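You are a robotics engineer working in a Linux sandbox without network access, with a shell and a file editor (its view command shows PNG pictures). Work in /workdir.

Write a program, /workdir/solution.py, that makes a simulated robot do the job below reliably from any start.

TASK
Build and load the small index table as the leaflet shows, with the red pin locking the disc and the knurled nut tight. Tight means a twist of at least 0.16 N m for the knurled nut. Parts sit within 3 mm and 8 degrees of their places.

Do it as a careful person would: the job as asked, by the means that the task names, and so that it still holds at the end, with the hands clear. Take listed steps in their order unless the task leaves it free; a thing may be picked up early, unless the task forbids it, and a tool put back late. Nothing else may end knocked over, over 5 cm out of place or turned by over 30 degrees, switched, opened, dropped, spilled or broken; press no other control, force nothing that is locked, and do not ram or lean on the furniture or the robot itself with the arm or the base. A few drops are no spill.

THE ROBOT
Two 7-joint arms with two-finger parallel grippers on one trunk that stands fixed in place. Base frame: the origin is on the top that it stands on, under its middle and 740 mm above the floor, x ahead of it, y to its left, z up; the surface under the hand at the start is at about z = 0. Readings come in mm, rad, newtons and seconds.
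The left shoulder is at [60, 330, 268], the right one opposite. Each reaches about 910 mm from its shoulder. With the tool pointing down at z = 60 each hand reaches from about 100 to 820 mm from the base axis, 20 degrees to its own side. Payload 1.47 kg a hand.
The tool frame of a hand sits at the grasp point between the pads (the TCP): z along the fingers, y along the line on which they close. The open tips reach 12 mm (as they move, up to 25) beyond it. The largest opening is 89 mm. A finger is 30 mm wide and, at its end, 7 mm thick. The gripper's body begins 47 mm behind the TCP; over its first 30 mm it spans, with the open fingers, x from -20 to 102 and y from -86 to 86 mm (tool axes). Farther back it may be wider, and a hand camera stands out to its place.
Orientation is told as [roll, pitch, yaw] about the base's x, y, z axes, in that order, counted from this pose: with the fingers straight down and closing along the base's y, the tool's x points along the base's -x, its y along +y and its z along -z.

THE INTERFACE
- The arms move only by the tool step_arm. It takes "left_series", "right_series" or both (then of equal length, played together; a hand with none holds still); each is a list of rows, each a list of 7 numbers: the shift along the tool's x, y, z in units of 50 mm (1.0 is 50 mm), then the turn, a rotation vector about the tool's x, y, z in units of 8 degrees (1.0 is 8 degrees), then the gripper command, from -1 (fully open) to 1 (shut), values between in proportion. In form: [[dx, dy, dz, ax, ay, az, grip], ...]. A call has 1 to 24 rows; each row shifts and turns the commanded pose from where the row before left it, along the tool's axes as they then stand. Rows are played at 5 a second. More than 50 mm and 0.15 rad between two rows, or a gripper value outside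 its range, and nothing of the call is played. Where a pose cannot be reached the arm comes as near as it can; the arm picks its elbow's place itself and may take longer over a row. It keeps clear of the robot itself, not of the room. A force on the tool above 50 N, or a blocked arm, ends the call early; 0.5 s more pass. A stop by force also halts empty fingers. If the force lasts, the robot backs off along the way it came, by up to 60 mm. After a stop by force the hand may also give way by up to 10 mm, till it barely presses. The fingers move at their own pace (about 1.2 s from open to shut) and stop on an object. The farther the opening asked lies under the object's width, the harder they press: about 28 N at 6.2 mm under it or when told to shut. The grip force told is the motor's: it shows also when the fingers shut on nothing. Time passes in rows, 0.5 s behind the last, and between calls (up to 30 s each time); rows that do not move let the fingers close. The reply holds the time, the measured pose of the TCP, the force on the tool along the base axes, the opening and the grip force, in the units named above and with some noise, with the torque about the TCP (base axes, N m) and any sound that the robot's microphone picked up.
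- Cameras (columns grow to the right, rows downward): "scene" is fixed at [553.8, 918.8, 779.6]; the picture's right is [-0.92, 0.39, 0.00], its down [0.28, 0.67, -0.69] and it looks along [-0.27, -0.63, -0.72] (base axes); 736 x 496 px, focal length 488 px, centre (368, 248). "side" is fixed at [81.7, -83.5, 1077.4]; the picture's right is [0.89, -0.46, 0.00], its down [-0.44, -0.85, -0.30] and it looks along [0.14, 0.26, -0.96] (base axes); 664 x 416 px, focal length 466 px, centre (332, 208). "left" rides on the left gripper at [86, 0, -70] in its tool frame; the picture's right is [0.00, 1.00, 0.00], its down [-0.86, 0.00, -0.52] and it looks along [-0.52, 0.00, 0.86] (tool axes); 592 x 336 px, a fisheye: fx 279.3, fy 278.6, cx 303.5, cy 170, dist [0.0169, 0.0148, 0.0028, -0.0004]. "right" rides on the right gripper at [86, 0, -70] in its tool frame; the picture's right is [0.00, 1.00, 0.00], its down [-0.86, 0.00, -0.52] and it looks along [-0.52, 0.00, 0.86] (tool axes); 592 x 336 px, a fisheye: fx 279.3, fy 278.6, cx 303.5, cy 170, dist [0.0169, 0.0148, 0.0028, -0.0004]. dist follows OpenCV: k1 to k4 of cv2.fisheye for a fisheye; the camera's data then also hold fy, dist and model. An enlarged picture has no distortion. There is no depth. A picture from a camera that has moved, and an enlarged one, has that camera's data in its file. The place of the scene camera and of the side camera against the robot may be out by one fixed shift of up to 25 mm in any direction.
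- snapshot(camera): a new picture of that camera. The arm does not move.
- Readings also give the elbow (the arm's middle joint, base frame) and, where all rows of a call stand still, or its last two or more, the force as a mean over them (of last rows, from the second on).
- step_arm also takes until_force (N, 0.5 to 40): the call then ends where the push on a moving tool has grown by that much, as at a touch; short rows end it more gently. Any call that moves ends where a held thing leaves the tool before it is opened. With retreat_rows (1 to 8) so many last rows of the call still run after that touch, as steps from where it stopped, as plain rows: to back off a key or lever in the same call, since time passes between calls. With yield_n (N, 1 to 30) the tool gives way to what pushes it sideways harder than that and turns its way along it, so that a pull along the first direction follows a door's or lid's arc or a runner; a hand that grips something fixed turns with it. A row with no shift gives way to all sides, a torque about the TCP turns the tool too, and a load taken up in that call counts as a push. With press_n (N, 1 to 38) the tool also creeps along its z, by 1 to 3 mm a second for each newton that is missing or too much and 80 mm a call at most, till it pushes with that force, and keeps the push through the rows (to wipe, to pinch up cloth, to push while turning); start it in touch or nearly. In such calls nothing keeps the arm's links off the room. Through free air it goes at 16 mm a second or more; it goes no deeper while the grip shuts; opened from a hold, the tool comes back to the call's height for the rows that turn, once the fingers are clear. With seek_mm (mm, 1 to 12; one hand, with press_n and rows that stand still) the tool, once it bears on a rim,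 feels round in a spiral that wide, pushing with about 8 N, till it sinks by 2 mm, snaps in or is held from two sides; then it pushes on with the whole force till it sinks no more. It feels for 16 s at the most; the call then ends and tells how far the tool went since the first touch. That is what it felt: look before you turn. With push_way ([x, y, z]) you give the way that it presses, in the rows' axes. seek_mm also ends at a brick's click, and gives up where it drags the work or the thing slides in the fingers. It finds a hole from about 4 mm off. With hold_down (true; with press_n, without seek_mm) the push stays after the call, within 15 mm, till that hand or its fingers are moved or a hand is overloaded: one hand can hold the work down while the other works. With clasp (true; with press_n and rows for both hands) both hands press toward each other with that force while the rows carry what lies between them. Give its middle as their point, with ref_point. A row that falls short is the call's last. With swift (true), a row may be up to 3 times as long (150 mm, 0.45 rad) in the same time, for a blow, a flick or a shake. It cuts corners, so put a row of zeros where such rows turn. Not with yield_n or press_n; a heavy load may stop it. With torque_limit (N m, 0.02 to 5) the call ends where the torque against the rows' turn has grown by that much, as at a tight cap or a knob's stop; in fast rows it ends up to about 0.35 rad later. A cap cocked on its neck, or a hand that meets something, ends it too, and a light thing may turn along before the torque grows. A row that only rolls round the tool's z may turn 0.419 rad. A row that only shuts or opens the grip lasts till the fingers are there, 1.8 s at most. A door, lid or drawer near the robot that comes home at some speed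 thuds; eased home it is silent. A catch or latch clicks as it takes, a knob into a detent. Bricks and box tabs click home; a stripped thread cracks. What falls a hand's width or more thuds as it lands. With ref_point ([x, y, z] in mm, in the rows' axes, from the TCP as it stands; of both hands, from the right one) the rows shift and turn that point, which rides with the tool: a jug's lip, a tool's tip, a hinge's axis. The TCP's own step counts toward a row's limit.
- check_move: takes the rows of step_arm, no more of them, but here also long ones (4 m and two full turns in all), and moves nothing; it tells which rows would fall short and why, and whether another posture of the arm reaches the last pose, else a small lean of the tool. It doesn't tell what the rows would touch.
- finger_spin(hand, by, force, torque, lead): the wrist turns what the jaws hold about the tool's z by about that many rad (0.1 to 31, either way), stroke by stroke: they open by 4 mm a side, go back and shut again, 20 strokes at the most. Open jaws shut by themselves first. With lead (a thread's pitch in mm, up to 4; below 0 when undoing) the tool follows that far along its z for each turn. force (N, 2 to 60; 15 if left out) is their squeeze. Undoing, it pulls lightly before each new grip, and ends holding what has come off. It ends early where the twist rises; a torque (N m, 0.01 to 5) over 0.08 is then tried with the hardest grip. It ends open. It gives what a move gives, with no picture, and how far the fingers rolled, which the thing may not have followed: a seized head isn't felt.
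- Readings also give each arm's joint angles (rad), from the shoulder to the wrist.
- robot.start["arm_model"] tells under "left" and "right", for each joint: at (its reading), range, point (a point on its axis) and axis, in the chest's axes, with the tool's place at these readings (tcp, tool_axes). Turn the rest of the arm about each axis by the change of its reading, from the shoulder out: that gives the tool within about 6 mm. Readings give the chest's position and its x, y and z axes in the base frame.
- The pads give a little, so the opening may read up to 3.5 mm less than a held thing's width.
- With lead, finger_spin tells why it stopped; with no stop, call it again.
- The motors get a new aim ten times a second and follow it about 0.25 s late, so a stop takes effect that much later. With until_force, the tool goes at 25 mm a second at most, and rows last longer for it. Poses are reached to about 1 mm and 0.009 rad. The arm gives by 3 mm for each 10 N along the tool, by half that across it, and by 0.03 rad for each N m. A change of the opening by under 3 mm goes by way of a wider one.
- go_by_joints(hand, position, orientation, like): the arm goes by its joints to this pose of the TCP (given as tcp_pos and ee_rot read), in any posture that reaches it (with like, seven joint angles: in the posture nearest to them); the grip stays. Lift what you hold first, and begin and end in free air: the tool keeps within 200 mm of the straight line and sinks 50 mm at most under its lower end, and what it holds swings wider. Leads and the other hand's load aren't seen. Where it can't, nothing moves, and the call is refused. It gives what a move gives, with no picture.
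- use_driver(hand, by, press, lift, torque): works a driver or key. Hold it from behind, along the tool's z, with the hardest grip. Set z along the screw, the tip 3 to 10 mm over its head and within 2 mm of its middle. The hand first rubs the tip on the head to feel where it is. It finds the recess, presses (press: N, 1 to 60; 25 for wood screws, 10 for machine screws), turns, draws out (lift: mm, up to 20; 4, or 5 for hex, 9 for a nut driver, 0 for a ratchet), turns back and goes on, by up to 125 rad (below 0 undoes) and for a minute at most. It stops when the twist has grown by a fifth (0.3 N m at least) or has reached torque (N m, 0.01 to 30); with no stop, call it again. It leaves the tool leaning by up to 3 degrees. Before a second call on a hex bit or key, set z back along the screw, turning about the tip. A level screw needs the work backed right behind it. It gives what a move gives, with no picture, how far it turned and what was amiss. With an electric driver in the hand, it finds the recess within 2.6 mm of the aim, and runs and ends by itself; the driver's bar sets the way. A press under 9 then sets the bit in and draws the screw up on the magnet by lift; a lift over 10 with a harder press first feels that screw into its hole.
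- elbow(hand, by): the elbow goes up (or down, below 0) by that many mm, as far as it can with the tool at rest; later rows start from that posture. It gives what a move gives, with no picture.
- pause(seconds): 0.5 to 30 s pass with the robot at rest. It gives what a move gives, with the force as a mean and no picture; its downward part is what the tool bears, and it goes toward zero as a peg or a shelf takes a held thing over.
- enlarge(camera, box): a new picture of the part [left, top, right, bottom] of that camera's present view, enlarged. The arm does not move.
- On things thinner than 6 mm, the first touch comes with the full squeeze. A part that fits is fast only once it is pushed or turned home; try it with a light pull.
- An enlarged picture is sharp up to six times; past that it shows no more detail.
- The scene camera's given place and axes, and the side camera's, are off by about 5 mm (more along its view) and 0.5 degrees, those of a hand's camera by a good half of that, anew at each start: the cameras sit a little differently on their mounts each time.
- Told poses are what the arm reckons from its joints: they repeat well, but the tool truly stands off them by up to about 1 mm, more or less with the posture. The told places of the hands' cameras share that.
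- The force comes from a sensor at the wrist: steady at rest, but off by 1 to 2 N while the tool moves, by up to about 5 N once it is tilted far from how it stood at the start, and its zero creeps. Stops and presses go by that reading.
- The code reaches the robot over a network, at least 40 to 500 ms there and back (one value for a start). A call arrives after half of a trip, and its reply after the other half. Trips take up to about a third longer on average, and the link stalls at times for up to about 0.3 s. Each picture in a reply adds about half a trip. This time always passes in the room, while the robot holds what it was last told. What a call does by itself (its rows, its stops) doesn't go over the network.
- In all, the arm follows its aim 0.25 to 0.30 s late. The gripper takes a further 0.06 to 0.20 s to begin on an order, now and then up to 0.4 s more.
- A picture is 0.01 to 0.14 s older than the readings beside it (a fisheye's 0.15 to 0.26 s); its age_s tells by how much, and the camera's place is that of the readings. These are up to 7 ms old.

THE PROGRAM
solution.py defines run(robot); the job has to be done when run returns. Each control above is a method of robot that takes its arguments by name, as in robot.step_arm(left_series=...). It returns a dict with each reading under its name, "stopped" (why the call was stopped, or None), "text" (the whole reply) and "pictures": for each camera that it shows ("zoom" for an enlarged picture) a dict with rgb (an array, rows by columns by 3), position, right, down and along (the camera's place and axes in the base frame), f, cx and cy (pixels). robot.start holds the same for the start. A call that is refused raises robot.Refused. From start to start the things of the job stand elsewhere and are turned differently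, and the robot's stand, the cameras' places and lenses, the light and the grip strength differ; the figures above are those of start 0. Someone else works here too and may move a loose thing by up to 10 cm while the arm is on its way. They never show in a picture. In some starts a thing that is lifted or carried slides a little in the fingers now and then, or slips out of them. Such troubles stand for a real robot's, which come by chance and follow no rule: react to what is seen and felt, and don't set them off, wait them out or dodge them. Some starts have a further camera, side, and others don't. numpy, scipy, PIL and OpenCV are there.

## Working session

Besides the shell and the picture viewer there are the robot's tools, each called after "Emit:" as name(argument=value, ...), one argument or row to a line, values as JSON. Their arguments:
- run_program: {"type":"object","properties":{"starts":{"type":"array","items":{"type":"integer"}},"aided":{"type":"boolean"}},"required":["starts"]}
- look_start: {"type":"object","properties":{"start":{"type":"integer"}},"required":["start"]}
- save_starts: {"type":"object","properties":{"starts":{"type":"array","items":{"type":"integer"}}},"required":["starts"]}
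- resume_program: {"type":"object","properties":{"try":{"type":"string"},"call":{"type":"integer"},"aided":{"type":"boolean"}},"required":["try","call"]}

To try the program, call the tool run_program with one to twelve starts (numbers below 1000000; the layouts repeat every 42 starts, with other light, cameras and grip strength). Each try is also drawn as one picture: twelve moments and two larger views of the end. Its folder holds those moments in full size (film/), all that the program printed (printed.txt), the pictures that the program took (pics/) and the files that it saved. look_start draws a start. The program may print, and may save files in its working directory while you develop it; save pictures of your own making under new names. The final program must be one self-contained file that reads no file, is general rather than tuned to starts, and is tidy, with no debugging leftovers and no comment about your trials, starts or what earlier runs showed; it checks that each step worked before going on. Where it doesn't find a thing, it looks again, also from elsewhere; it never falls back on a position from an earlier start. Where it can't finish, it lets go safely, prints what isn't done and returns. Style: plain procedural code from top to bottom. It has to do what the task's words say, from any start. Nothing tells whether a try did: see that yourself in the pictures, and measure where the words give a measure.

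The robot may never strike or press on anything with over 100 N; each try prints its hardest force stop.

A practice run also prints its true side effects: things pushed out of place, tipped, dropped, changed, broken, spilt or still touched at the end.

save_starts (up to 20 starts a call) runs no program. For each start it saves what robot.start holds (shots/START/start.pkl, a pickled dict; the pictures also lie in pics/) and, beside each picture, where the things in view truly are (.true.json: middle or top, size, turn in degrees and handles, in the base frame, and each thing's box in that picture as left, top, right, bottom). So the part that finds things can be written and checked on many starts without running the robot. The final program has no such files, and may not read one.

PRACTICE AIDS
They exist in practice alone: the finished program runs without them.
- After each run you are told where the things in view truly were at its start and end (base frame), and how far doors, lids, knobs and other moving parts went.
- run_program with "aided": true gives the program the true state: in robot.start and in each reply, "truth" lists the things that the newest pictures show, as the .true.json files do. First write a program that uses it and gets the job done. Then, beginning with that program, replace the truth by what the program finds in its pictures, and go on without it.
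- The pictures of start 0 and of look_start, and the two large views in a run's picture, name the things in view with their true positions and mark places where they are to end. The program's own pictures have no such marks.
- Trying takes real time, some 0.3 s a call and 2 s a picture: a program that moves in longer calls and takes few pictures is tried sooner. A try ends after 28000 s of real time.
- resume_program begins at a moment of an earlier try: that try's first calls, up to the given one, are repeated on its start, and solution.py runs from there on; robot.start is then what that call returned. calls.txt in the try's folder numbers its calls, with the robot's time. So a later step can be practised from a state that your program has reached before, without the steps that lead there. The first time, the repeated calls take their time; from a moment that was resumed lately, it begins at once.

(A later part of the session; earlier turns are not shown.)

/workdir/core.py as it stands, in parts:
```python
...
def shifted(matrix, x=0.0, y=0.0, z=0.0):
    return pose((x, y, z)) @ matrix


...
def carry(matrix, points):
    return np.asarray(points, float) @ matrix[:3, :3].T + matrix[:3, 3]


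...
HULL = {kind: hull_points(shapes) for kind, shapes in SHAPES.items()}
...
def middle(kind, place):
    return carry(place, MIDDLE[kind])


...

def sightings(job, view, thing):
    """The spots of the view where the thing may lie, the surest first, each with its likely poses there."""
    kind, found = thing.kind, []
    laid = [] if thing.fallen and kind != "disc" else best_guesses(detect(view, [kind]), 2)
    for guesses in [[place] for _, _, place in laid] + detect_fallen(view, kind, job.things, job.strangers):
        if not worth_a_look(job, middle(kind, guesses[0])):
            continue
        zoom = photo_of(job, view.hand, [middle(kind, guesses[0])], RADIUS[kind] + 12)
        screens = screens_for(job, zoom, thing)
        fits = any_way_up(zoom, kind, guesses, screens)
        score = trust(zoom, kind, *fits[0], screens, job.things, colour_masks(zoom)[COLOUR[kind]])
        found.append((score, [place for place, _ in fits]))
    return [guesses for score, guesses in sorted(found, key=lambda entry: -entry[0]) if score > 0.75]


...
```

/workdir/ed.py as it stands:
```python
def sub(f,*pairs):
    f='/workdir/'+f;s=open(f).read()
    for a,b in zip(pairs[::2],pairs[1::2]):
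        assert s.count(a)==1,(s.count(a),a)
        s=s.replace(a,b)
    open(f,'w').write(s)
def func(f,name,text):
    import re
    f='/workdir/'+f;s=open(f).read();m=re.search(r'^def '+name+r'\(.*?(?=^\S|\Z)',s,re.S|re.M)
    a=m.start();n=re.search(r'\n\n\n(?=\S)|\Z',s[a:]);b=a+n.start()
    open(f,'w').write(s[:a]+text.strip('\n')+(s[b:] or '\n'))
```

Emit:
run_program(
  starts=[168,170,172,177,178,180,181,183,184,174,179,186],
)

```text
start 168: the program ran to its end; ended at 1310 s after 600 calls; force stops 0; side effects: none; picture: runs/031_start168/film.png
truly, at the start (base frame, mm): index table base middle [305.0, 205.0, 66.0], turned -90.0 degrees; thrust bearing middle [182.0, 396.0, 7.0], turned -13.0 degrees; spindle spacer middle [193.0, 538.0, 8.0], turned 15.0 degrees; lock block middle [432.0, 362.0, 10.0], turned 153.0 degrees; lock bush middle [171.0, 251.0, 11.0], turned -140.0 degrees; index disc middle [402.0, 498.0, 11.0], turned 99.0 degrees; hub cover middle [356.0, 669.0, 5.0], turned -11.0 degrees; nest block middle [85.0, 99.0, 7.0], turned 67.0 degrees; test piece middle [122.0, -22.0, 11.0], turned 121.0 degrees; nest block middle [313.0, -6.0, 7.0], turned 152.0 degrees; test piece middle [395.0, -22.0, 11.0], turned 70.0 degrees; nest block middle [474.0, 203.0, 7.0], turned 131.0 degrees; test piece middle [394.0, -151.0, 11.0], turned -62.0 degrees; nest block middle [117.0, 179.0, 7.0], turned 9.0 degrees; test piece middle [230.0, -55.0, 11.0], turned 59.0 degrees; sensor arm middle [479.0, 105.0, 13.0], turned 116.0 degrees
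truly, at the end (base frame, mm): index table base middle [305.0, 205.0, 66.0], turned -90.0 degrees; thrust bearing middle [305.0, 225.0, 22.0], turned -75.0 degrees; spindle spacer middle [305.0, 225.0, 37.0], turned 68.0 degrees; lock block middle [256.0, 175.0, 25.0], turned 90.0 degrees; lock bush middle [256.0, 175.0, 32.0], turned -53.0 degrees; index disc middle [305.0, 225.0, 56.0], turned 0.0 degrees; hub cover middle [305.0, 225.0, 72.0], turned -102.0 degrees; nest block middle [249.0, 225.0, 59.0], turned 90.0 degrees; test piece middle [305.0, 281.0, 71.0], turned 0.0 degrees; nest block middle [361.0, 226.0, 60.0], turned -90.0 degrees; test piece middle [305.0, 170.0, 71.0], turned 1.0 degrees; nest block middle [305.0, 169.0, 59.0], turned -179.0 degrees; test piece middle [249.0, 225.0, 71.0], turned -90.0 degrees; nest block middle [305.0, 281.0, 60.0], turned -180.0 degrees; test piece middle [362.0, 226.0, 71.0], turned 90.0 degrees; sensor arm middle [305.0, 141.0, 117.0], turned -90.0 degrees
done 18 tries 20 real 2127

start 170: the program ran to its end; ended at 1321 s after 516 calls; force stops 0; side effects: none; picture: runs/031_start170/film.png
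truly, at the start (base frame, mm): index table base middle [305.0, -45.0, 66.0], turned -90.0 degrees; thrust bearing middle [469.0, -4.0, 7.0], turned -85.0 degrees; spindle spacer middle [43.0, 120.0, 8.0], turned -128.0 degrees; lock block middle [199.0, 306.0, 10.0], turned -175.0 degrees; lock bush middle [364.0, 398.0, 11.0], turned -39.0 degrees; index disc middle [368.0, 238.0, 11.0], turned -2.0 degrees; hub cover middle [145.0, 418.0, 5.0], turned 135.0 degrees; nest block middle [460.0, -239.0, 7.0], turned 2.0 degrees; test piece middle [148.0, -75.0, 11.0], turned 170.0 degrees; nest block middle [159.0, 14.0, 7.0], turned -102.0 degrees; test piece middle [477.0, -439.0, 11.0], turned -144.0 degrees; nest block middle [219.0, -312.0, 7.0], turned 100.0 degrees; test piece middle [299.0, -341.0, 11.0], turned -15.0 degrees; nest block middle [554.0, -399.0, 7.0], turned -85.0 degrees; test piece middle [338.0, -419.0, 11.0], turned -149.0 degrees; sensor arm middle [369.0, -289.0, 13.0], turned 91.0 degrees
truly, at the end (base frame, mm): index table base middle [305.0, -45.0, 66.0], turned -90.0 degrees; thrust bearing middle [305.0, -24.0, 22.0], turned -90.0 degrees; spindle spacer middle [305.0, -25.0, 37.0], turned 154.0 degrees; lock block middle [256.0, -75.0, 25.0], turned 0.0 degrees; lock bush middle [256.0, -75.0, 32.0], turned 52.0 degrees; index disc middle [305.0, -25.0, 56.0], turned -180.0 degrees; hub cover middle [305.0, -25.0, 72.0], turned 44.0 degrees; nest block middle [361.0, -24.0, 60.0], turned -90.0 degrees; test piece middle [305.0, -80.0, 71.0], turned 180.0 degrees; nest block middle [305.0, -80.0, 59.0], turned 180.0 degrees; test piece middle [249.0, -24.0, 71.0], turned -90.0 degrees; nest block middle [306.0, 32.0, 60.0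], turned -180.0 degrees; test piece middle [362.0, -24.0, 71.0], turned 90.0 degrees; nest block middle [249.0, -25.0, 59.0], turned -90.0 degrees; test piece middle [306.0, 32.0, 71.0], turned -179.0 degrees; sensor arm middle [305.0, -109.0, 117.0], turned -90.0 degrees
done 18 tries 18 real 1975

start 172: the program ran to its end; ended at 1276 s after 529 calls; force stops 0; side effects: none; picture: runs/031_start172/film.png
truly, at the start (base frame, mm): index table base middle [234.0, 103.0, 66.0], turned 23.0 degrees; thrust bearing middle [64.0, 449.0, 7.0], turned -36.0 degrees; spindle spacer middle [487.0, 499.0, 8.0], turned 11.0 degrees; lock block middle [154.0, 395.0, 10.0], turned 3.0 degrees; lock bush middle [276.0, 405.0, 11.0], turned -104.0 degrees; index disc middle [390.0, 351.0, 11.0], turned 179.0 degrees; hub cover middle [253.0, 291.0, 5.0], turned -120.0 degrees; nest block middle [60.0, -120.0, 7.0], turned 107.0 degrees; test piece middle [381.0, -56.0, 11.0], turned -112.0 degrees; nest block middle [286.0, -83.0, 7.0], turned -8.0 degrees; test piece middle [554.0, -128.0, 11.0], turned 125.0 degrees; nest block middle [436.0, -15.0, 7.0], turned -2.0 degrees; test piece middle [427.0, 227.0, 11.0], turned -15.0 degrees; nest block middle [358.0, -128.0, 7.0], turned -17.0 degrees; test piece middle [451.0, -105.0, 11.0], turned -136.0 degrees; sensor arm middle [428.0, 55.0, 13.0], turned -26.0 degrees
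truly, at the end (base frame, mm): index table base middle [234.0, 103.0, 66.0], turned 23.0 degrees; thrust bearing middle [215.0, 94.0, 22.0], turned 105.0 degrees; spindle spacer middle [215.0, 95.0, 37.0], turned 156.0 degrees; lock block middle [281.0, 70.0, 25.0], turned -67.0 degrees; lock bush middle [281.0, 70.0, 32.0], turned -21.0 degrees; index disc middle [216.0, 95.0, 56.0], turned -156.0 degrees; hub cover middle [215.0, 95.0, 72.0], turned -52.0 degrees; nest block middle [165.0, 71.0, 60.0], turned 114.0 degrees; test piece middle [192.0, 145.0, 71.0], turned -156.0 degrees; nest block middle [266.0, 118.0, 59.0], turned -66.0 degrees; test piece middle [240.0, 43.0, 71.0], turned -156.0 degrees; nest block middle [193.0, 146.0, 60.0], turned 24.0 degrees; test piece middle [266.0, 118.0, 71.0], turned -66.0 degrees; nest block middle [239.0, 43.0, 59.0], turned 24.0 degrees; test piece middle [164.0, 71.0, 71.0], turned -66.0 degrees; sensor arm middle [292.0, 128.0, 117.0], turned 23.0 degrees
done 18 tries 19 real 1898

start 177: the program ran to its end; ended at 1809 s after 914 calls; force stops 0; side effects: none; picture: runs/031_start177/film.png
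truly, at the start (base frame, mm): index table base middle [321.0, -89.0, 66.0], turned -87.0 degrees; thrust bearing middle [244.0, 387.0, 7.0], turned 3.0 degrees; spindle spacer middle [227.0, 209.0, 8.0], turned -10.0 degrees; lock block middle [93.0, 40.0, 10.0], turned 50.0 degrees; lock bush middle [111.0, -12.0, 11.0], turned -38.0 degrees; index disc middle [381.0, 145.0, 11.0], turned -85.0 degrees; hub cover middle [507.0, 303.0, 5.0], turned -36.0 degrees; nest block middle [228.0, -271.0, 7.0], turned 75.0 degrees; test piece middle [180.0, -63.0, 11.0], turned -9.0 degrees; nest block middle [433.0, -256.0, 7.0], turned -123.0 degrees; test piece middle [545.0, -319.0, 11.0], turned -144.0 degrees; nest block middle [469.0, -57.0, 7.0], turned 85.0 degrees; test piece middle [289.0, -377.0, 11.0], turned -114.0 degrees; nest block middle [345.0, -263.0, 7.0], turned 152.0 degrees; test piece middle [53.0, -245.0, 11.0], turned 69.0 degrees; sensor arm middle [380.0, -441.0, 13.0], turned 150.0 degrees
truly, at the end (base frame, mm): index table base middle [321.0, -88.0, 66.0], turned -87.0 degrees; thrust bearing middle [319.0, -68.0, 22.0], turned -54.0 degrees; spindle spacer middle [320.0, -68.0, 37.0], turned 71.0 degrees; lock block middle [273.0, -120.0, 25.0], turned 93.0 degrees; lock bush middle [273.0, -121.0, 32.0], turned 25.0 degrees; index disc middle [320.0, -68.0, 56.0], turned -177.0 degrees; hub cover middle [320.0, -69.0, 72.0], turned -170.0 degrees; nest block middle [265.0, -72.0, 59.0], turned -87.0 degrees; test piece middle [323.0, -124.0, 71.0], turned 3.0 degrees; nest block middle [317.0, -12.0, 60.0], turned 3.0 degrees; test piece middle [265.0, -72.0, 71.0], turned -87.0 degrees; nest block middle [376.0, -65.0, 60.0],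 turned -87.0 degrees; test piece middle [376.0, -65.0, 71.0], turned 92.0 degrees; nest block middle [323.0, -124.0, 59.0], turned -177.0 degrees; test piece middle [316.0, -12.0, 71.0], turned -177.0 degrees; sensor arm middle [324.0, -152.0, 117.0], turned -87.0 degrees
done 18 tries 32 real 2487

start 178: the program ran to its end; ended at 1157 s after 502 calls; force stops 0; side effects: none; picture: runs/031_start178/film.png
truly, at the start (base frame, mm): index table base middle [286.0, 231.0, 66.0], turned 179.0 degrees; thrust bearing middle [135.0, 425.0, 7.0], turned -151.0 degrees; spindle spacer middle [110.0, 525.0, 8.0], turned 94.0 degrees; lock block middle [348.0, 632.0, 10.0], turned -75.0 degrees; lock bush middle [458.0, 177.0, 11.0], turned -177.0 degrees; index disc middle [400.0, 449.0, 11.0], turned -77.0 degrees; hub cover middle [308.0, 705.0, 5.0], turned 80.0 degrees; nest block middle [237.0, -7.0, 7.0], turned -12.0 degrees; test piece middle [429.0, 234.0, 11.0], turned 99.0 degrees; nest block middle [148.0, -47.0, 7.0], turned -41.0 degrees; test piece middle [427.0, 106.0, 11.0], turned 53.0 degrees; nest block middle [282.0, -87.0, 7.0], turned -155.0 degrees; test piece middle [362.0, -150.0, 11.0], turned -168.0 degrees; nest block middle [620.0, -117.0, 7.0], turned -125.0 degrees; test piece middle [538.0, -44.0, 11.0], turned -140.0 degrees; sensor arm middle [380.0, 23.0, 13.0], turned 16.0 degrees
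truly, at the end (base frame, mm): index table base middle [286.0, 231.0, 66.0], turned 179.0 degrees; thrust bearing middle [306.0, 231.0, 22.0], turned 28.0 degrees; spindle spacer middle [306.0, 231.0, 37.0], turned -82.0 degrees; lock block middle [258.0, 282.0, 25.0], turned -91.0 degrees; lock bush middle [259.0, 282.0, 32.0], turned 45.0 degrees; index disc middle [307.0, 231.0, 56.0], turned 87.0 degrees; hub cover middle [306.0, 231.0, 72.0], turned -89.0 degrees; nest block middle [251.0, 234.0, 60.0], turned 87.0 degrees; test piece middle [251.0, 234.0, 71.0], turned 87.0 degrees; nest block middle [363.0, 228.0, 60.0], turned 87.0 degrees; test piece middle [304.0, 176.0, 71.0], turned -3.0 degrees; nest block middle [304.0, 176.0, 60.0], turned 177.0 degrees; test piece middle [310.0, 287.0, 71.0], turned -2.0 degrees; nest block middle [310.0, 287.0, 59.0], turned 178.0 degrees; test piece middle [363.0, 229.0, 71.0], turned -93.0 degrees; sensor arm middle [222.0, 233.0, 117.0], turned 179.0 degrees
done 18 tries 18 real 1990

start 180: the program ran to its end; ended at 1370 s after 657 calls; force stops 0; side effects: none; picture: runs/031_start180/film.png
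truly, at the start (base frame, mm): index table base middle [254.0, 204.0, 66.0], turned -101.0 degrees; thrust bearing middle [413.0, 213.0, 7.0], turned -80.0 degrees; spindle spacer middle [382.0, 429.0, 8.0], turned 88.0 degrees; lock block middle [67.0, 455.0, 10.0], turned -19.0 degrees; lock bush middle [330.0, 394.0, 11.0], turned -53.0 degrees; index disc middle [527.0, 576.0, 11.0], turned -79.0 degrees; hub cover middle [167.0, 549.0, 5.0], turned -168.0 degrees; nest block middle [99.0, -93.0, 7.0], turned -44.0 degrees; test piece middle [477.0, -169.0, 11.0], turned -24.0 degrees; nest block middle [106.0, 63.0, 7.0], turned -180.0 degrees; test piece middle [425.0, 127.0, 11.0], turned 48.0 degrees; nest block middle [357.0, 25.0, 7.0], turned -170.0 degrees; test piece middle [217.0, -98.0, 11.0], turned -41.0 degrees; nest block middle [282.0, -110.0, 7.0], turned -95.0 degrees; test piece middle [413.0, -161.0, 11.0], turned 28.0 degrees; sensor arm middle [456.0, 353.0, 13.0], turned -130.0 degrees
truly, at the end (base frame, mm): index table base middle [254.0, 204.0, 66.0], turned -101.0 degrees; thrust bearing middle [258.0, 225.0, 22.0], turned 48.0 degrees; spindle spacer middle [258.0, 224.0, 37.0], turned 3.0 degrees; lock block middle [199.0, 185.0, 25.0], turned -11.0 degrees; lock bush middle [199.0, 185.0, 32.0], turned -73.0 degrees; index disc middle [258.0, 224.0, 56.0], turned -11.0 degrees; hub cover middle [258.0, 224.0, 72.0], turned -133.0 degrees; nest block middle [203.0, 234.0, 59.0], turned -102.0 degrees; test piece middle [203.0, 234.0, 71.0], turned 77.0 degrees; nest block middle [247.0, 169.0, 59.0], turned 169.0 degrees; test piece middle [246.0, 169.0, 71.0], turned 169.0 degrees; nest block middle [313.0, 213.0, 60.0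], turned -101.0 degrees; test piece middle [312.0, 213.0, 71.0], turned 79.0 degrees; nest block middle [269.0, 278.0, 60.0], turned 169.0 degrees; test piece middle [270.0, 279.0, 71.0], turned 169.0 degrees; sensor arm middle [241.0, 142.0, 117.0], turned -101.0 degrees
done 18 tries 25 real 2187

start 181: the program ran to its end; ended at 1790 s after 705 calls; force stops 0; side effects: none; picture: runs/031_start181/film.png
truly, at the start (base frame, mm): index table base middle [361.0, -12.0, 66.0], turned 11.0 degrees; thrust bearing middle [445.0, 340.0, 7.0], turned -45.0 degrees; spindle spacer middle [122.0, -27.0, 8.0], turned -94.0 degrees; lock block middle [321.0, 391.0, 10.0], turned -146.0 degrees; lock bush middle [220.0, 327.0, 11.0], turned 106.0 degrees; index disc middle [380.0, 207.0, 11.0], turned -92.0 degrees; hub cover middle [63.0, 123.0, 5.0], turned -84.0 degrees; nest block middle [61.0, -227.0, 7.0], turned -156.0 degrees; test piece middle [475.0, -370.0, 11.0], turned 31.0 degrees; nest block middle [185.0, 40.0, 7.0], turned -16.0 degrees; test piece middle [262.0, -293.0, 11.0], turned -28.0 degrees; nest block middle [361.0, -153.0, 7.0], turned -88.0 degrees; test piece middle [411.0, -165.0, 11.0], turned 120.0 degrees; nest block middle [99.0, -90.0, 7.0], turned -27.0 degrees; test piece middle [382.0, -224.0, 11.0], turned 162.0 degrees; sensor arm middle [348.0, -371.0, 13.0], turned -148.0 degrees
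truly, at the end (base frame, mm): index table base middle [361.0, -12.0, 66.0], turned 11.0 degrees; thrust bearing middle [342.0, -15.0, 22.0], turned -19.0 degrees; spindle spacer middle [342.0, -16.0, 37.0], turned -53.0 degrees; lock block middle [400.0, -54.0, 25.0], turned -169.0 degrees; lock bush middle [400.0, -54.0, 32.0], turned -44.0 degrees; index disc middle [342.0, -16.0, 56.0], turned -78.0 degrees; hub cover middle [342.0, -16.0, 72.0], turned -74.0 degrees; nest block middle [354.0, -70.0, 59.0], turned 12.0 degrees; test piece middle [354.0, -70.0, 71.0], turned 11.0 degrees; nest block middle [330.0, 39.0, 60.0], turned 12.0 degrees; test piece middle [288.0, -27.0, 71.0], turned -78.0 degrees; nest block middle [396.0, -4.0, 59.0], turned 102.0 degrees; test piece middle [396.0, -4.0, 71.0], turned 100.0 degrees; nest block middle [287.0, -27.0, 60.0], turned -78.0 degrees; test piece middle [331.0, 39.0, 71.0], turned -168.0 degrees; sensor arm middle [424.0, 0.0, 117.0], turned 11.0 degrees
done 18 tries 23 real 2673

start 183: the program ran to its end; ended at 1302 s after 602 calls; force stops 0; side effects: none; picture: runs/031_start183/film.png
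truly, at the start (base frame, mm): index table base middle [250.0, -113.0, 66.0], turned -16.0 degrees; thrust bearing middle [156.0, 64.0, 7.0], turned -93.0 degrees; spindle spacer middle [280.0, 77.0, 8.0], turned 51.0 degrees; lock block middle [287.0, 408.0, 10.0], turned 97.0 degrees; lock bush middle [525.0, 337.0, 11.0], turned 40.0 degrees; index disc middle [350.0, 215.0, 11.0], turned 165.0 degrees; hub cover middle [198.0, 261.0, 5.0], turned 173.0 degrees; nest block middle [207.0, -396.0, 7.0], turned 17.0 degrees; test piece middle [344.0, -244.0, 11.0], turned -18.0 degrees; nest block middle [212.0, -307.0, 7.0], turned 84.0 degrees; test piece middle [578.0, -375.0, 11.0], turned -39.0 degrees; nest block middle [415.0, -263.0, 7.0], turned 127.0 degrees; test piece middle [508.0, -381.0, 11.0], turned -33.0 degrees; nest block middle [545.0, -461.0, 7.0], turned -20.0 degrees; test piece middle [558.0, -297.0, 11.0], turned 118.0 degrees; sensor arm middle [317.0, -289.0, 13.0], turned -5.0 degrees
truly, at the end (base frame, mm): index table base middle [250.0, -113.0, 66.0], turned -16.0 degrees; thrust bearing middle [230.0, -108.0, 22.0], turned -39.0 degrees; spindle spacer middle [230.0, -107.0, 37.0], turned 36.0 degrees; lock block middle [264.0, -169.0, 25.0], turned 164.0 degrees; lock bush middle [264.0, -169.0, 32.0], turned -173.0 degrees; index disc middle [230.0, -108.0, 56.0], turned 163.0 degrees; hub cover middle [231.0, -108.0, 72.0], turned -143.0 degrees; nest block middle [177.0, -92.0, 60.0], turned 74.0 degrees; test piece middle [283.0, -125.0, 71.0], turned 74.0 degrees; nest block middle [247.0, -54.0, 60.0], turned 163.0 degrees; test piece middle [214.0, -161.0, 71.0], turned 164.0 degrees; nest block middle [284.0, -124.0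, 59.0], turned -106.0 degrees; test piece middle [177.0, -92.0, 71.0], turned 74.0 degrees; nest block middle [214.0, -161.0, 59.0], turned 163.0 degrees; test piece middle [247.0, -53.0, 71.0], turned 163.0 degrees; sensor arm middle [311.0, -130.0, 117.0], turned -16.0 degrees
done 18 tries 20 real 2125

start 184: the program ran to its end; ended at 1417 s after 588 calls; force stops 0; side effects: none; picture: runs/031_start184/film.png
truly, at the start (base frame, mm): index table base middle [284.0, 21.0, 66.0], turned -85.0 degrees; thrust bearing middle [74.0, 136.0, 7.0], turned 39.0 degrees; spindle spacer middle [102.0, -9.0, 8.0], turned -175.0 degrees; lock block middle [221.0, 195.0, 10.0], turned 122.0 degrees; lock bush middle [359.0, 183.0, 11.0], turned -63.0 degrees; index disc middle [411.0, 445.0, 11.0], turned 89.0 degrees; hub cover middle [294.0, 307.0, 5.0], turned -166.0 degrees; nest block middle [313.0, -312.0, 7.0], turned 24.0 degrees; test piece middle [197.0, -283.0, 11.0], turned 74.0 degrees; nest block middle [106.0, -98.0, 7.0], turned 96.0 degrees; test piece middle [412.0, -139.0, 11.0], turned 130.0 degrees; nest block middle [130.0, -239.0, 7.0], turned -20.0 degrees; test piece middle [411.0, 122.0, 11.0], turned -150.0 degrees; nest block middle [163.0, -162.0, 7.0], turned 9.0 degrees; test piece middle [521.0, -255.0, 11.0], turned 22.0 degrees; sensor arm middle [452.0, -50.0, 13.0], turned -94.0 degrees
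truly, at the end (base frame, mm): index table base middle [284.0, 21.0, 66.0], turned -85.0 degrees; thrust bearing middle [281.0, 41.0, 22.0], turned 58.0 degrees; spindle spacer middle [282.0, 41.0, 37.0], turned 145.0 degrees; lock block middle [237.0, -13.0, 25.0], turned 5.0 degrees; lock bush middle [238.0, -13.0, 32.0], turned -135.0 degrees; index disc middle [282.0, 41.0, 56.0], turned 6.0 degrees; hub cover middle [282.0, 41.0, 72.0], turned 138.0 degrees; nest block middle [227.0, 35.0, 60.0], turned 96.0 degrees; test piece middle [276.0, 96.0, 71.0], turned 6.0 degrees; nest block middle [337.0, 47.0, 60.0], turned -84.0 degrees; test piece middle [288.0, -15.0, 71.0], turned -175.0 degrees; nest block middle [276.0, 96.0, 60.0], turned -174.0 degrees; test piece middle [337.0, 47.0, 71.0], turned -84.0 degrees; nest block middle [288.0, -15.0, 59.0], turned -175.0 degrees; test piece middle [227.0, 35.0, 71.0], turned -84.0 degrees; sensor arm middle [289.0, -43.0, 117.0], turned -85.0 degrees
done 18 tries 22 real 2058

start 174: the program ran to its end; ended at 1270 s after 609 calls; force stops 0; side effects: none; picture: runs/031_start174/film.png
truly, at the start (base frame, mm): index table base middle [305.0, 105.0, 66.0], turned -90.0 degrees; thrust bearing middle [186.0, 310.0, 7.0], turned -13.0 degrees; spindle spacer middle [421.0, 106.0, 8.0], turned -69.0 degrees; lock block middle [471.0, 198.0, 10.0], turned 20.0 degrees; lock bush middle [304.0, 460.0, 11.0], turned -94.0 degrees; index disc middle [379.0, 334.0, 11.0], turned -83.0 degrees; hub cover middle [317.0, 548.0, 5.0], turned 7.0 degrees; nest block middle [128.0, 79.0, 7.0], turned -84.0 degrees; test piece middle [357.0, -217.0, 11.0], turned 161.0 degrees; nest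 block middle [359.0, -285.0, 7.0], turned 120.0 degrees; test piece middle [300.0, -221.0, 11.0], turned 35.0 degrees; nest block middle [170.0, -176.0, 7.0], turned 110.0 degrees; test piece middle [254.0, -78.0, 11.0], turned 123.0 degrees; nest block middle [136.0, 3.0, 7.0], turned -151.0 degrees; test piece middle [346.0, -55.0, 11.0], turned 19.0 degrees; sensor arm middle [640.0, -207.0, 13.0], turned -170.0 degrees
truly, at the end (base frame, mm): index table base middle [305.0, 105.0, 66.0], turned -90.0 degrees; thrust bearing middle [306.0, 125.0, 22.0], turned -29.0 degrees; spindle spacer middle [305.0, 125.0, 37.0], turned -143.0 degrees; lock block middle [256.0, 75.0, 25.0], turned 0.0 degrees; lock bush middle [256.0, 75.0, 32.0], turned -113.0 degrees; index disc middle [305.0, 125.0, 56.0], turned -90.0 degrees; hub cover middle [305.0, 125.0, 72.0], turned -85.0 degrees; nest block middle [305.0, 69.0, 59.0], turned -179.0 degrees; test piece middle [305.0, 180.0, 71.0], turned 180.0 degrees; nest block middle [249.0, 125.0, 59.0], turned -90.0 degrees; test piece middle [248.0, 125.0, 71.0], turned 90.0 degrees; nest block middle [305.0, 181.0, 60.0], turned 0.0 degrees; test piece middle [362.0, 125.0, 71.0], turned -91.0 degrees; nest block middle [362.0, 125.0, 60.0], turned -90.0 degrees; test piece middle [306.0, 69.0, 71.0], turned 1.0 degrees; sensor arm middle [305.0, 41.0, 117.0], turned -90.0 degrees
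done 18 tries 21 real 2188

start 179: the program ran to its end; ended at 1243 s after 744 calls; force stops 0; side effects: none; picture: runs/031_start179/film.png
truly, at the start (base frame, mm): index table base middle [305.0, -95.0, 66.0], turned -90.0 degrees; thrust bearing middle [162.0, -17.0, 7.0], turned 44.0 degrees; spindle spacer middle [442.0, -72.0, 8.0], turned 7.0 degrees; lock block middle [40.0, 212.0, 10.0], turned 83.0 degrees; lock bush middle [154.0, 134.0, 11.0], turned 83.0 degrees; index disc middle [368.0, 145.0, 11.0], turned -74.0 degrees; hub cover middle [332.0, 335.0, 5.0], turned -51.0 degrees; nest block middle [226.0, -261.0, 7.0], turned -71.0 degrees; test piece middle [478.0, -25.0, 11.0], turned 67.0 degrees; nest block middle [145.0, -402.0, 7.0], turned 53.0 degrees; test piece middle [522.0, -360.0, 11.0], turned 70.0 degrees; nest block middle [159.0, -259.0, 7.0], turned 81.0 degrees; test piece middle [334.0, -377.0, 11.0], turned 48.0 degrees; nest block middle [153.0, -127.0, 7.0], turned 139.0 degrees; test piece middle [389.0, -400.0, 11.0], turned 54.0 degrees; sensor arm middle [331.0, -312.0, 13.0], turned -27.0 degrees
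truly, at the end (base frame, mm): index table base middle [305.0, -95.0, 66.0], turned -90.0 degrees; thrust bearing middle [305.0, -74.0, 22.0], turned -46.0 degrees; spindle spacer middle [305.0, -75.0, 37.0], turned -67.0 degrees; lock block middle [256.0, -125.0, 25.0], turned -90.0 degrees; lock bush middle [257.0, -125.0, 32.0], turned 68.0 degrees; index disc middle [305.0, -75.0, 56.0], turned -89.0 degrees; hub cover middle [305.0, -75.0, 72.0], turned -140.0 degrees; nest block middle [361.0, -74.0, 60.0], turned -88.0 degrees; test piece middle [306.0, -132.0, 71.0], turned 1.0 degrees; nest block middle [249.0, -76.0, 60.0], turned -89.0 degrees; test piece middle [250.0, -76.0, 71.0], turned -89.0 degrees; nest block middle [304.0, -18.0, 60.0], turned -179.0 degrees; test piece middle [362.0, -74.0, 71.0], turned 92.0 degrees; nest block middle [307.0, -131.0, 59.0], turned 1.0 degrees; test piece middle [305.0, -18.0, 71.0], turned 1.0 degrees; sensor arm middle [305.0, -159.0, 117.0], turned -90.0 degrees
done 18 tries 22 real 2131

start 186: the program ran to its end; ended at 1659 s after 648 calls; force stops 0; side effects: none; picture: runs/031_start186/film.png
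truly, at the start (base frame, mm): index table base middle [280.0, 251.0, 66.0], turned 1.0 degrees; thrust bearing middle [279.0, 395.0, 7.0], turned 156.0 degrees; spindle spacer middle [30.0, 436.0, 8.0], turned -168.0 degrees; lock block middle [326.0, 700.0, 10.0], turned 49.0 degrees; lock bush middle [217.0, 457.0, 11.0], turned 15.0 degrees; index disc middle [92.0, 695.0, 11.0], turned 86.0 degrees; hub cover middle [257.0, 710.0, 5.0], turned 43.0 degrees; nest block middle [592.0, 11.0, 7.0], turned 101.0 degrees; test piece middle [96.0, -69.0, 11.0], turned 109.0 degrees; nest block middle [51.0, 112.0, 7.0], turned 0.0 degrees; test piece middle [202.0, -82.0, 11.0], turned 54.0 degrees; nest block middle [167.0, 402.0, 7.0], turned -98.0 degrees; test piece middle [222.0, 47.0, 11.0], turned 101.0 degrees; nest block middle [52.0, 201.0, 7.0], turned -120.0 degrees; test piece middle [400.0, 71.0, 11.0], turned -169.0 degrees; sensor arm middle [312.0, -90.0, 13.0], turned 179.0 degrees
truly, at the end (base frame, mm): index table base middle [280.0, 251.0, 66.0], turned 1.0 degrees; thrust bearing middle [260.0, 251.0, 22.0], turned -10.0 degrees; spindle spacer middle [260.0, 251.0, 37.0], turned -3.0 degrees; lock block middle [311.0, 203.0, 25.0], turned -179.0 degrees; lock bush middle [311.0, 203.0, 32.0], turned 53.0 degrees; index disc middle [260.0, 251.0, 56.0], turned 91.0 degrees; hub cover middle [260.0, 251.0, 72.0], turned 134.0 degrees; nest block middle [261.0, 195.0, 59.0], turned -179.0 degrees; test piece middle [261.0, 195.0, 71.0], turned 1.0 degrees; nest block middle [204.0, 250.0, 60.0], turned -88.0 degrees; test piece middle [204.0, 251.0, 71.0], turned -88.0 degrees; nest block middle [316.0, 253.0, 59.0], turned 92.0 degrees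; test piece middle [258.0, 308.0, 71.0], turned 2.0 degrees; nest block middle [258.0, 307.0, 60.0], turned -179.0 degrees; test piece middle [316.0, 253.0, 71.0], turned -88.0 degrees; sensor arm middle [344.0, 252.0, 117.0], turned 1.0 degrees
done 18 tries 24 real 2334
```

```bash
cd /workdir; cp core.py core_031.py; cat > tr.sh <<'E'
#!/bin/bash
for d in /workdir/runs/$1*; do echo "# $(basename $d): $(awk '/ == /{k=$5" "$6} /FAIL|NONE|SHORT|REFUSED|slipped|pose_in/{t=$3" "$4; if(/slipped/)t="SLIP"; if(/SHORT/)t="short"; if(/NONE/)t="noplan"; if(/pose_in/)t="su"; if(k!=l){printf " |%s %s:",substr($1,2),k; l=k}; printf " %s,",t}' $d/log.txt | sed 's/FAIL //g' | cut -c1-${W:-600})"; done
E
cat > sg.sh <<'E'
#!/bin/bash
awk -v a=$2 -v b=$3 '{n=substr($1,2)+0} n>=a && n<=b' /workdir/runs/$1*/log.txt | grep -v -e 'check:' -e 'as much as' -e 'trust' | sed -E -e 's/^\[([0-9]+) [0-9]+s\]/\1/' -e 's/ +/ /g' -e 's/\[ /[/g' -e 's/\.([] ])/\1/g' | cut -c1-${W:-170}
E
chmod +x tr.sh sg.sh; ./tr.sh 031
```

```text
# 031_start168:  short, |184 index disc: short, SLIP, insert, su, short, SLIP, insert, su, |465 test piece: su, su, |570 sensor : short,
# 031_start170:  short, |514 sensor : short,
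# 031_start172:  |334 nest block: short, insert,
# 031_start174:  |542 test piece: short, |547 sensor arm: short, su,
# 031_start177:  |71 lock block: short, SLIP, insert, su, |182 spindle spacer: short, SLIP, insert, su, su, |294 red pin: take, |332 hub cover: short, SLIP, insert, su, |485 nest block: short, SLIP, insert, su, |560 test piece: take, take, su, short, SLIP, insert, su, |724 sensor : short, SLIP, insert, su, su, size_up, su, size_up, su, insert, su, short, SLIP, insert, su,
# 031_start178:  |411 test piece: su,
# 031_start179:  |148 lock block: short, take, |611 test piece: short, SLIP, insert, su, su, su,
# 031_start180:  |139 lock bush: take, take, su, size_up, su, |292 red pin: short, |571 test piece: short, take,
# 031_start181:  |80 lock block: short, SLIP, insert, su, |351 nest block: short, SLIP, insert, su, size_up, su, size_up, su, su, |578 test piece: short,
# 031_start183:  |272 knurled nut: take, su, |466 test piece: su, su,
# 031_start184:  |169 index disc: SLIP, su, |284 knurled nut: take, |512 test piece: su,
# 031_start186:  |106 lock bush: take, su, su, |272 red pin: short, su, |350 nest block: short, take, |621 sensor arm: su,
```

```bash
cd /workdir && ./sg.sh 031_start172 322 345; echo; ./sg.sh 031_start180 130 190; echo; ./sg.sh 031_start179 140 150; echo; ./sg.sh 031_start186 340 352;  ./sg.sh 031_start180 562 572
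```

```text
322 plan nest [61 -119 6] right relay=False w=50 pick [211 90 288 0] c=2.2 drop [416 76 128 0] c=1.5 price=4.1 held=[-0 25.1]
326 take v039 nest 1.00 [-0.58 -1.79 0.55] [0 -0 -0.31]
328 sink to 0 left -0.2 xy [0.43 0.07] F [-0.2 -1 -0.4]
330 grip [0.63 -0.3 -0.42] [0 -0 -0.05] w 50.0
334 MOVE SHORT right [416 76 108 128 0 0] [289 88 172 268 -0 0] [1.06 -0.64 0.45 2.72 0.31 1.03 -1.79] None
336 sink to 12 left 12.4 xy [-0.69 -0.7 ] F [-0.1 -1 -0.7]
337 sink to -4 left 0.5 xy [-0.49 0.2 ] F [-0.3 -0.7 0.3]
339 FAIL insert
339 == 10 nest block 3
341 plan nest [60 -120 6] right relay=False w=50 pick [210 90 287 0] c=2.5 drop [416 76 308 0] c=1.8 price=4.3 held=[0 25.1]
344 take v040 nest 1.00 [0.41 -0.81 0.35] [0 -0 -0.17]

130 plan bush [329 391 11] left relay=False w=21 pick [276 13 272 0] c=0.0 drop [202 -47 290 -0] c=2.9 price=4.5 held=[0 40.7]
134 take v010 bush 1.00 [0.62 1.45 0.05] [-0 -0 0]
136 sink to 0 left 0.6 xy [-0.4 0.31] F [0.1 -0.2 -0.2]
139 FAIL take
139 == 2 lock bush
141 plan bush [330 392 11] left relay=False w=21 pick [277 13 92 0] c=0.0 drop [202 -47 290 -0] c=2.9 price=4.5 held=[0 40.7]
145 take v011 bush 0.38 [8.35 -0.05 0.01] [0 0 -0.01]
145 FAIL take
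145 == 2 lock bush
148 wide v012 []
148 wide v012 ['[327.8 325.9 -4.3] lean 9', '[368.5 530.6 32.7] lean 90']
149 sightings v013 bush 1.00 [327.8 325.9 -4.1] lean 10
150 sightings v014 bush 0.66 [371.8 528.9 32.5] lean 72
161 pose_in_views v017 bush 0.60 [328.3 327.7 6.4] lean 19
161 FAIL size_up
165 wide v018 [(np.float64(0.55), 'bush', array([329., 331., -0]))]
165 wide v018 ['[329 327.5 -4.1] lean 9', '[368.2 560.9 9.9] lean 95', '[330.9 337.1 14.1] lean 117']
166 sightings v019 bush 1.00 [329.2 328.8 3.3] lean 7
167 sightings v020 bush 1.00 [329.1 327.4 -3.8] lean 9
168 sightings v021 bush 0.40 [368.5 560.3 9.5] lean 95
169 sightings v022 bush 0.68 [334.2 335.7 8.5] lean 90
179 pose_in_views v025 bush 0.86 [329 331.9 11.6] lean 0
181 plan bush [329 332 11] left relay=False w=21 pick [269 0 268 0] c=0.0 drop [202 -47 290 0] c=2.9 price=4.5 held=[0 40.7]
184 take v026 bush 1.00 [0.2 -1.35 0.03] [-0 0 0]
186 sink to 0 left 0.2 xy [0.24 -0.01] F [-0.1 0.2 -0.9]
188 grip [0.48 0.24 0.08] [0 0 0.01] w 20.6

146 plan block [38 213 10] left relay=True w=26 pick [131 -99 197 -12] c=8.2 drop [299 -59 119 -12] c=0.0 price=17.7 held=[-5.1 39.3] to [220 85 10] lean 0
148 MOVE SHORT left [131 -99 67 197 0 -12] [156 -99 101 197 -0 -12] [1.02 -1.08 0.75 3.03 0.65 1.36 -0.29] None
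149 FAIL take
149 == 0 lock block

340 is_seated v046 nut 0.95 [-0.18 -0.14 0.43] [0.18 -0.11 0 ]
340 PRINT Fitted: knurled nut
340 == 8 nest block 1
348 plan nest [166 402 7] left relay=True w=50 pick [134 32 141 -22] c=1.8 drop [629 -49 102 -22] c=0.5 price=8.1 held=[3 30.1] to [475 -140 6.5] lean 0
350 stop: stopped in row 22 (left hand): the arm was blocked (arm near the robot's body) [-0.2 0.7 0.8] w 61.1 
350 MOVE SHORT left [116 39 75 133 0 -22] [144 39 75 133 -0 -22] [-0.64 -0.71 0.3 3.08 -0.01 1.07 -0.56] stopped in row 22 (left hand): the arm was blocked (arm near the 
351 FAIL take
351 == 8 nest block 1
566 is_seated v075 piece 1.00 [0.71 0.44 1.56] [0.16 -0.49 -0.6 ]
566 PRINT Fitted: test piece 3
566 == 15 test piece 4
568 plan piece [478 -170 11] left relay=False w=12 pick [650 -50 292 -12] c=0.0 drop [177 -34 202 -12] c=0.7 price=2.3 held=[2.7 37.7]
571 MOVE SHORT left [659 -52 71 294 0 -12] [618 -52 71 294 -0 -12] [3.06 -1.48 -1.58 1.57 -1.36 1.39 2.56] None
571 FAIL take
571 == 15 test piece 4
```

```bash
cd /workdir && cat > e.py <<'E'
from ed import *
sub('src/p5_look.py','''def sightings(job''','''def above_bench(view, kind, place):
    """The pose drawn toward the camera until the part is no longer sunk in the bench."""
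    sunk, ray = -carry(place, HULL[kind])[:, 2].min(), view.camera[:3, 3] - middle(kind, place)
    return shifted(place, *ray * max(0, sunk) / ray[2])


def sightings(job''','found.append((score, [place for place, _ in fits]))','found.append((score, [above_bench(zoom, kind, place) for place, _ in fits]))')
E
python3 e.py; cat build.py; python3 build.py; cat > lint.py <<'E'
import ast,re,collections,sys
s=open('core.py').read();t=ast.parse(s)
names=collections.Counter(re.findall(r'\w+',s))
for n in t.body:
    ids=[n.name] if isinstance(n,ast.FunctionDef) else [x.id for a in getattr(n,'targets',[]) for x in ast.walk(a) if isinstance(x,ast.Name)]
    for i in ids:
        if names[i]<2: print('unused',i)
for f in ast.walk(t):
    if isinstance(f,ast.FunctionDef):
        loads={x.id for x in ast.walk(f) if isinstance(x,ast.Name) and isinstance(x.ctx,ast.Load)}
        st={x.id for x in ast.walk(f) if isinstance(x,ast.Name) and isinstance(x.ctx,ast.Store)}|{a.arg for a in f.args.args}
        u=st-loads-{'_'}
        if u: print(f.name,'unused',u)
for k,l in enumerate(s.split('\n'),1):
    if len(l)>120: print(k,len(l),l.strip()[:70])
for m in re.finditer(r'\n\n\n\n|[^\n]\n\n(?=def |# ---)|[^\n]\n(?=def )',s):
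    k=s[:m.end()].count('\n')+1;L=s.split('\n')
    if not L[k-3].startswith('# ---') and not L[k-2].startswith('@'): print('blank',k,L[k-1][:40])
print('no doc:',[f.name for f in t.body if isinstance(f,ast.FunctionDef) and not ast.get_docstring(f) and len(f.body)>3])
E
python3 lint.py
```

```text
import glob
open('/workdir/core.py','w').write(''.join(open(f).read() for f in sorted(glob.glob('/workdir/src/p*.py'))))
unused run
map_strangers unused {'total'}
look_at unused {'z'}
268 121 return SimpleNamespace(width=width, frames=frames, face=np.array(face)
287 125 "nest": [grip(50, 0, 13, (2.5,), 0, 36, slides=(0, -10, 10, -19, 19, -
597 128 known |= ((abs((gap * across).sum(2)) < 2) & (np.linalg.norm(gap, axis
604 121 return (score - 0.65) * np.sqrt(sum(len(shown_edges(v, kind, place, s)
611 122 """A fit's score, less what speaks against it: other things hide it or
640 123 screens = fingers + [(SHAPES[t.kind], t.place) for t in others if apar
652 122 TRUNK = [rod(108, 0, 60), rod(90, 0, 100), box(200, 58, 0, 126, -27), 
664 130 box(50, 90, -77, -46.5, 4.5, edges=""), box(20, 90, -77, -60, 35, edge
910 121 for away, limit in ((from_other_arm(hand, tool[:3, 3]), 280), ((wrist_
1200 127 for change in [place @ inverse(base.place) for score, _, place in best
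1215 127 if not back or -x > 0.8 * radius and reach_cost(hand, there) < 4 and r
1359 124 return cost + crowding(job, hand, tool, opening) + 3 * sum(h == hand a
1399 123 return SimpleNamespace(thing=thing, price=price, width=grasp.width, po
1584 123 """Follows the part if it has slid down or swung in the fingers. The f
blank 19 # --------------------------------------
blank 648 # --------------------------------------
blank 1244 def leaning(place, frame, angles):
no doc: ['from_polar', 'support', 'note_fitted', 'run']
```

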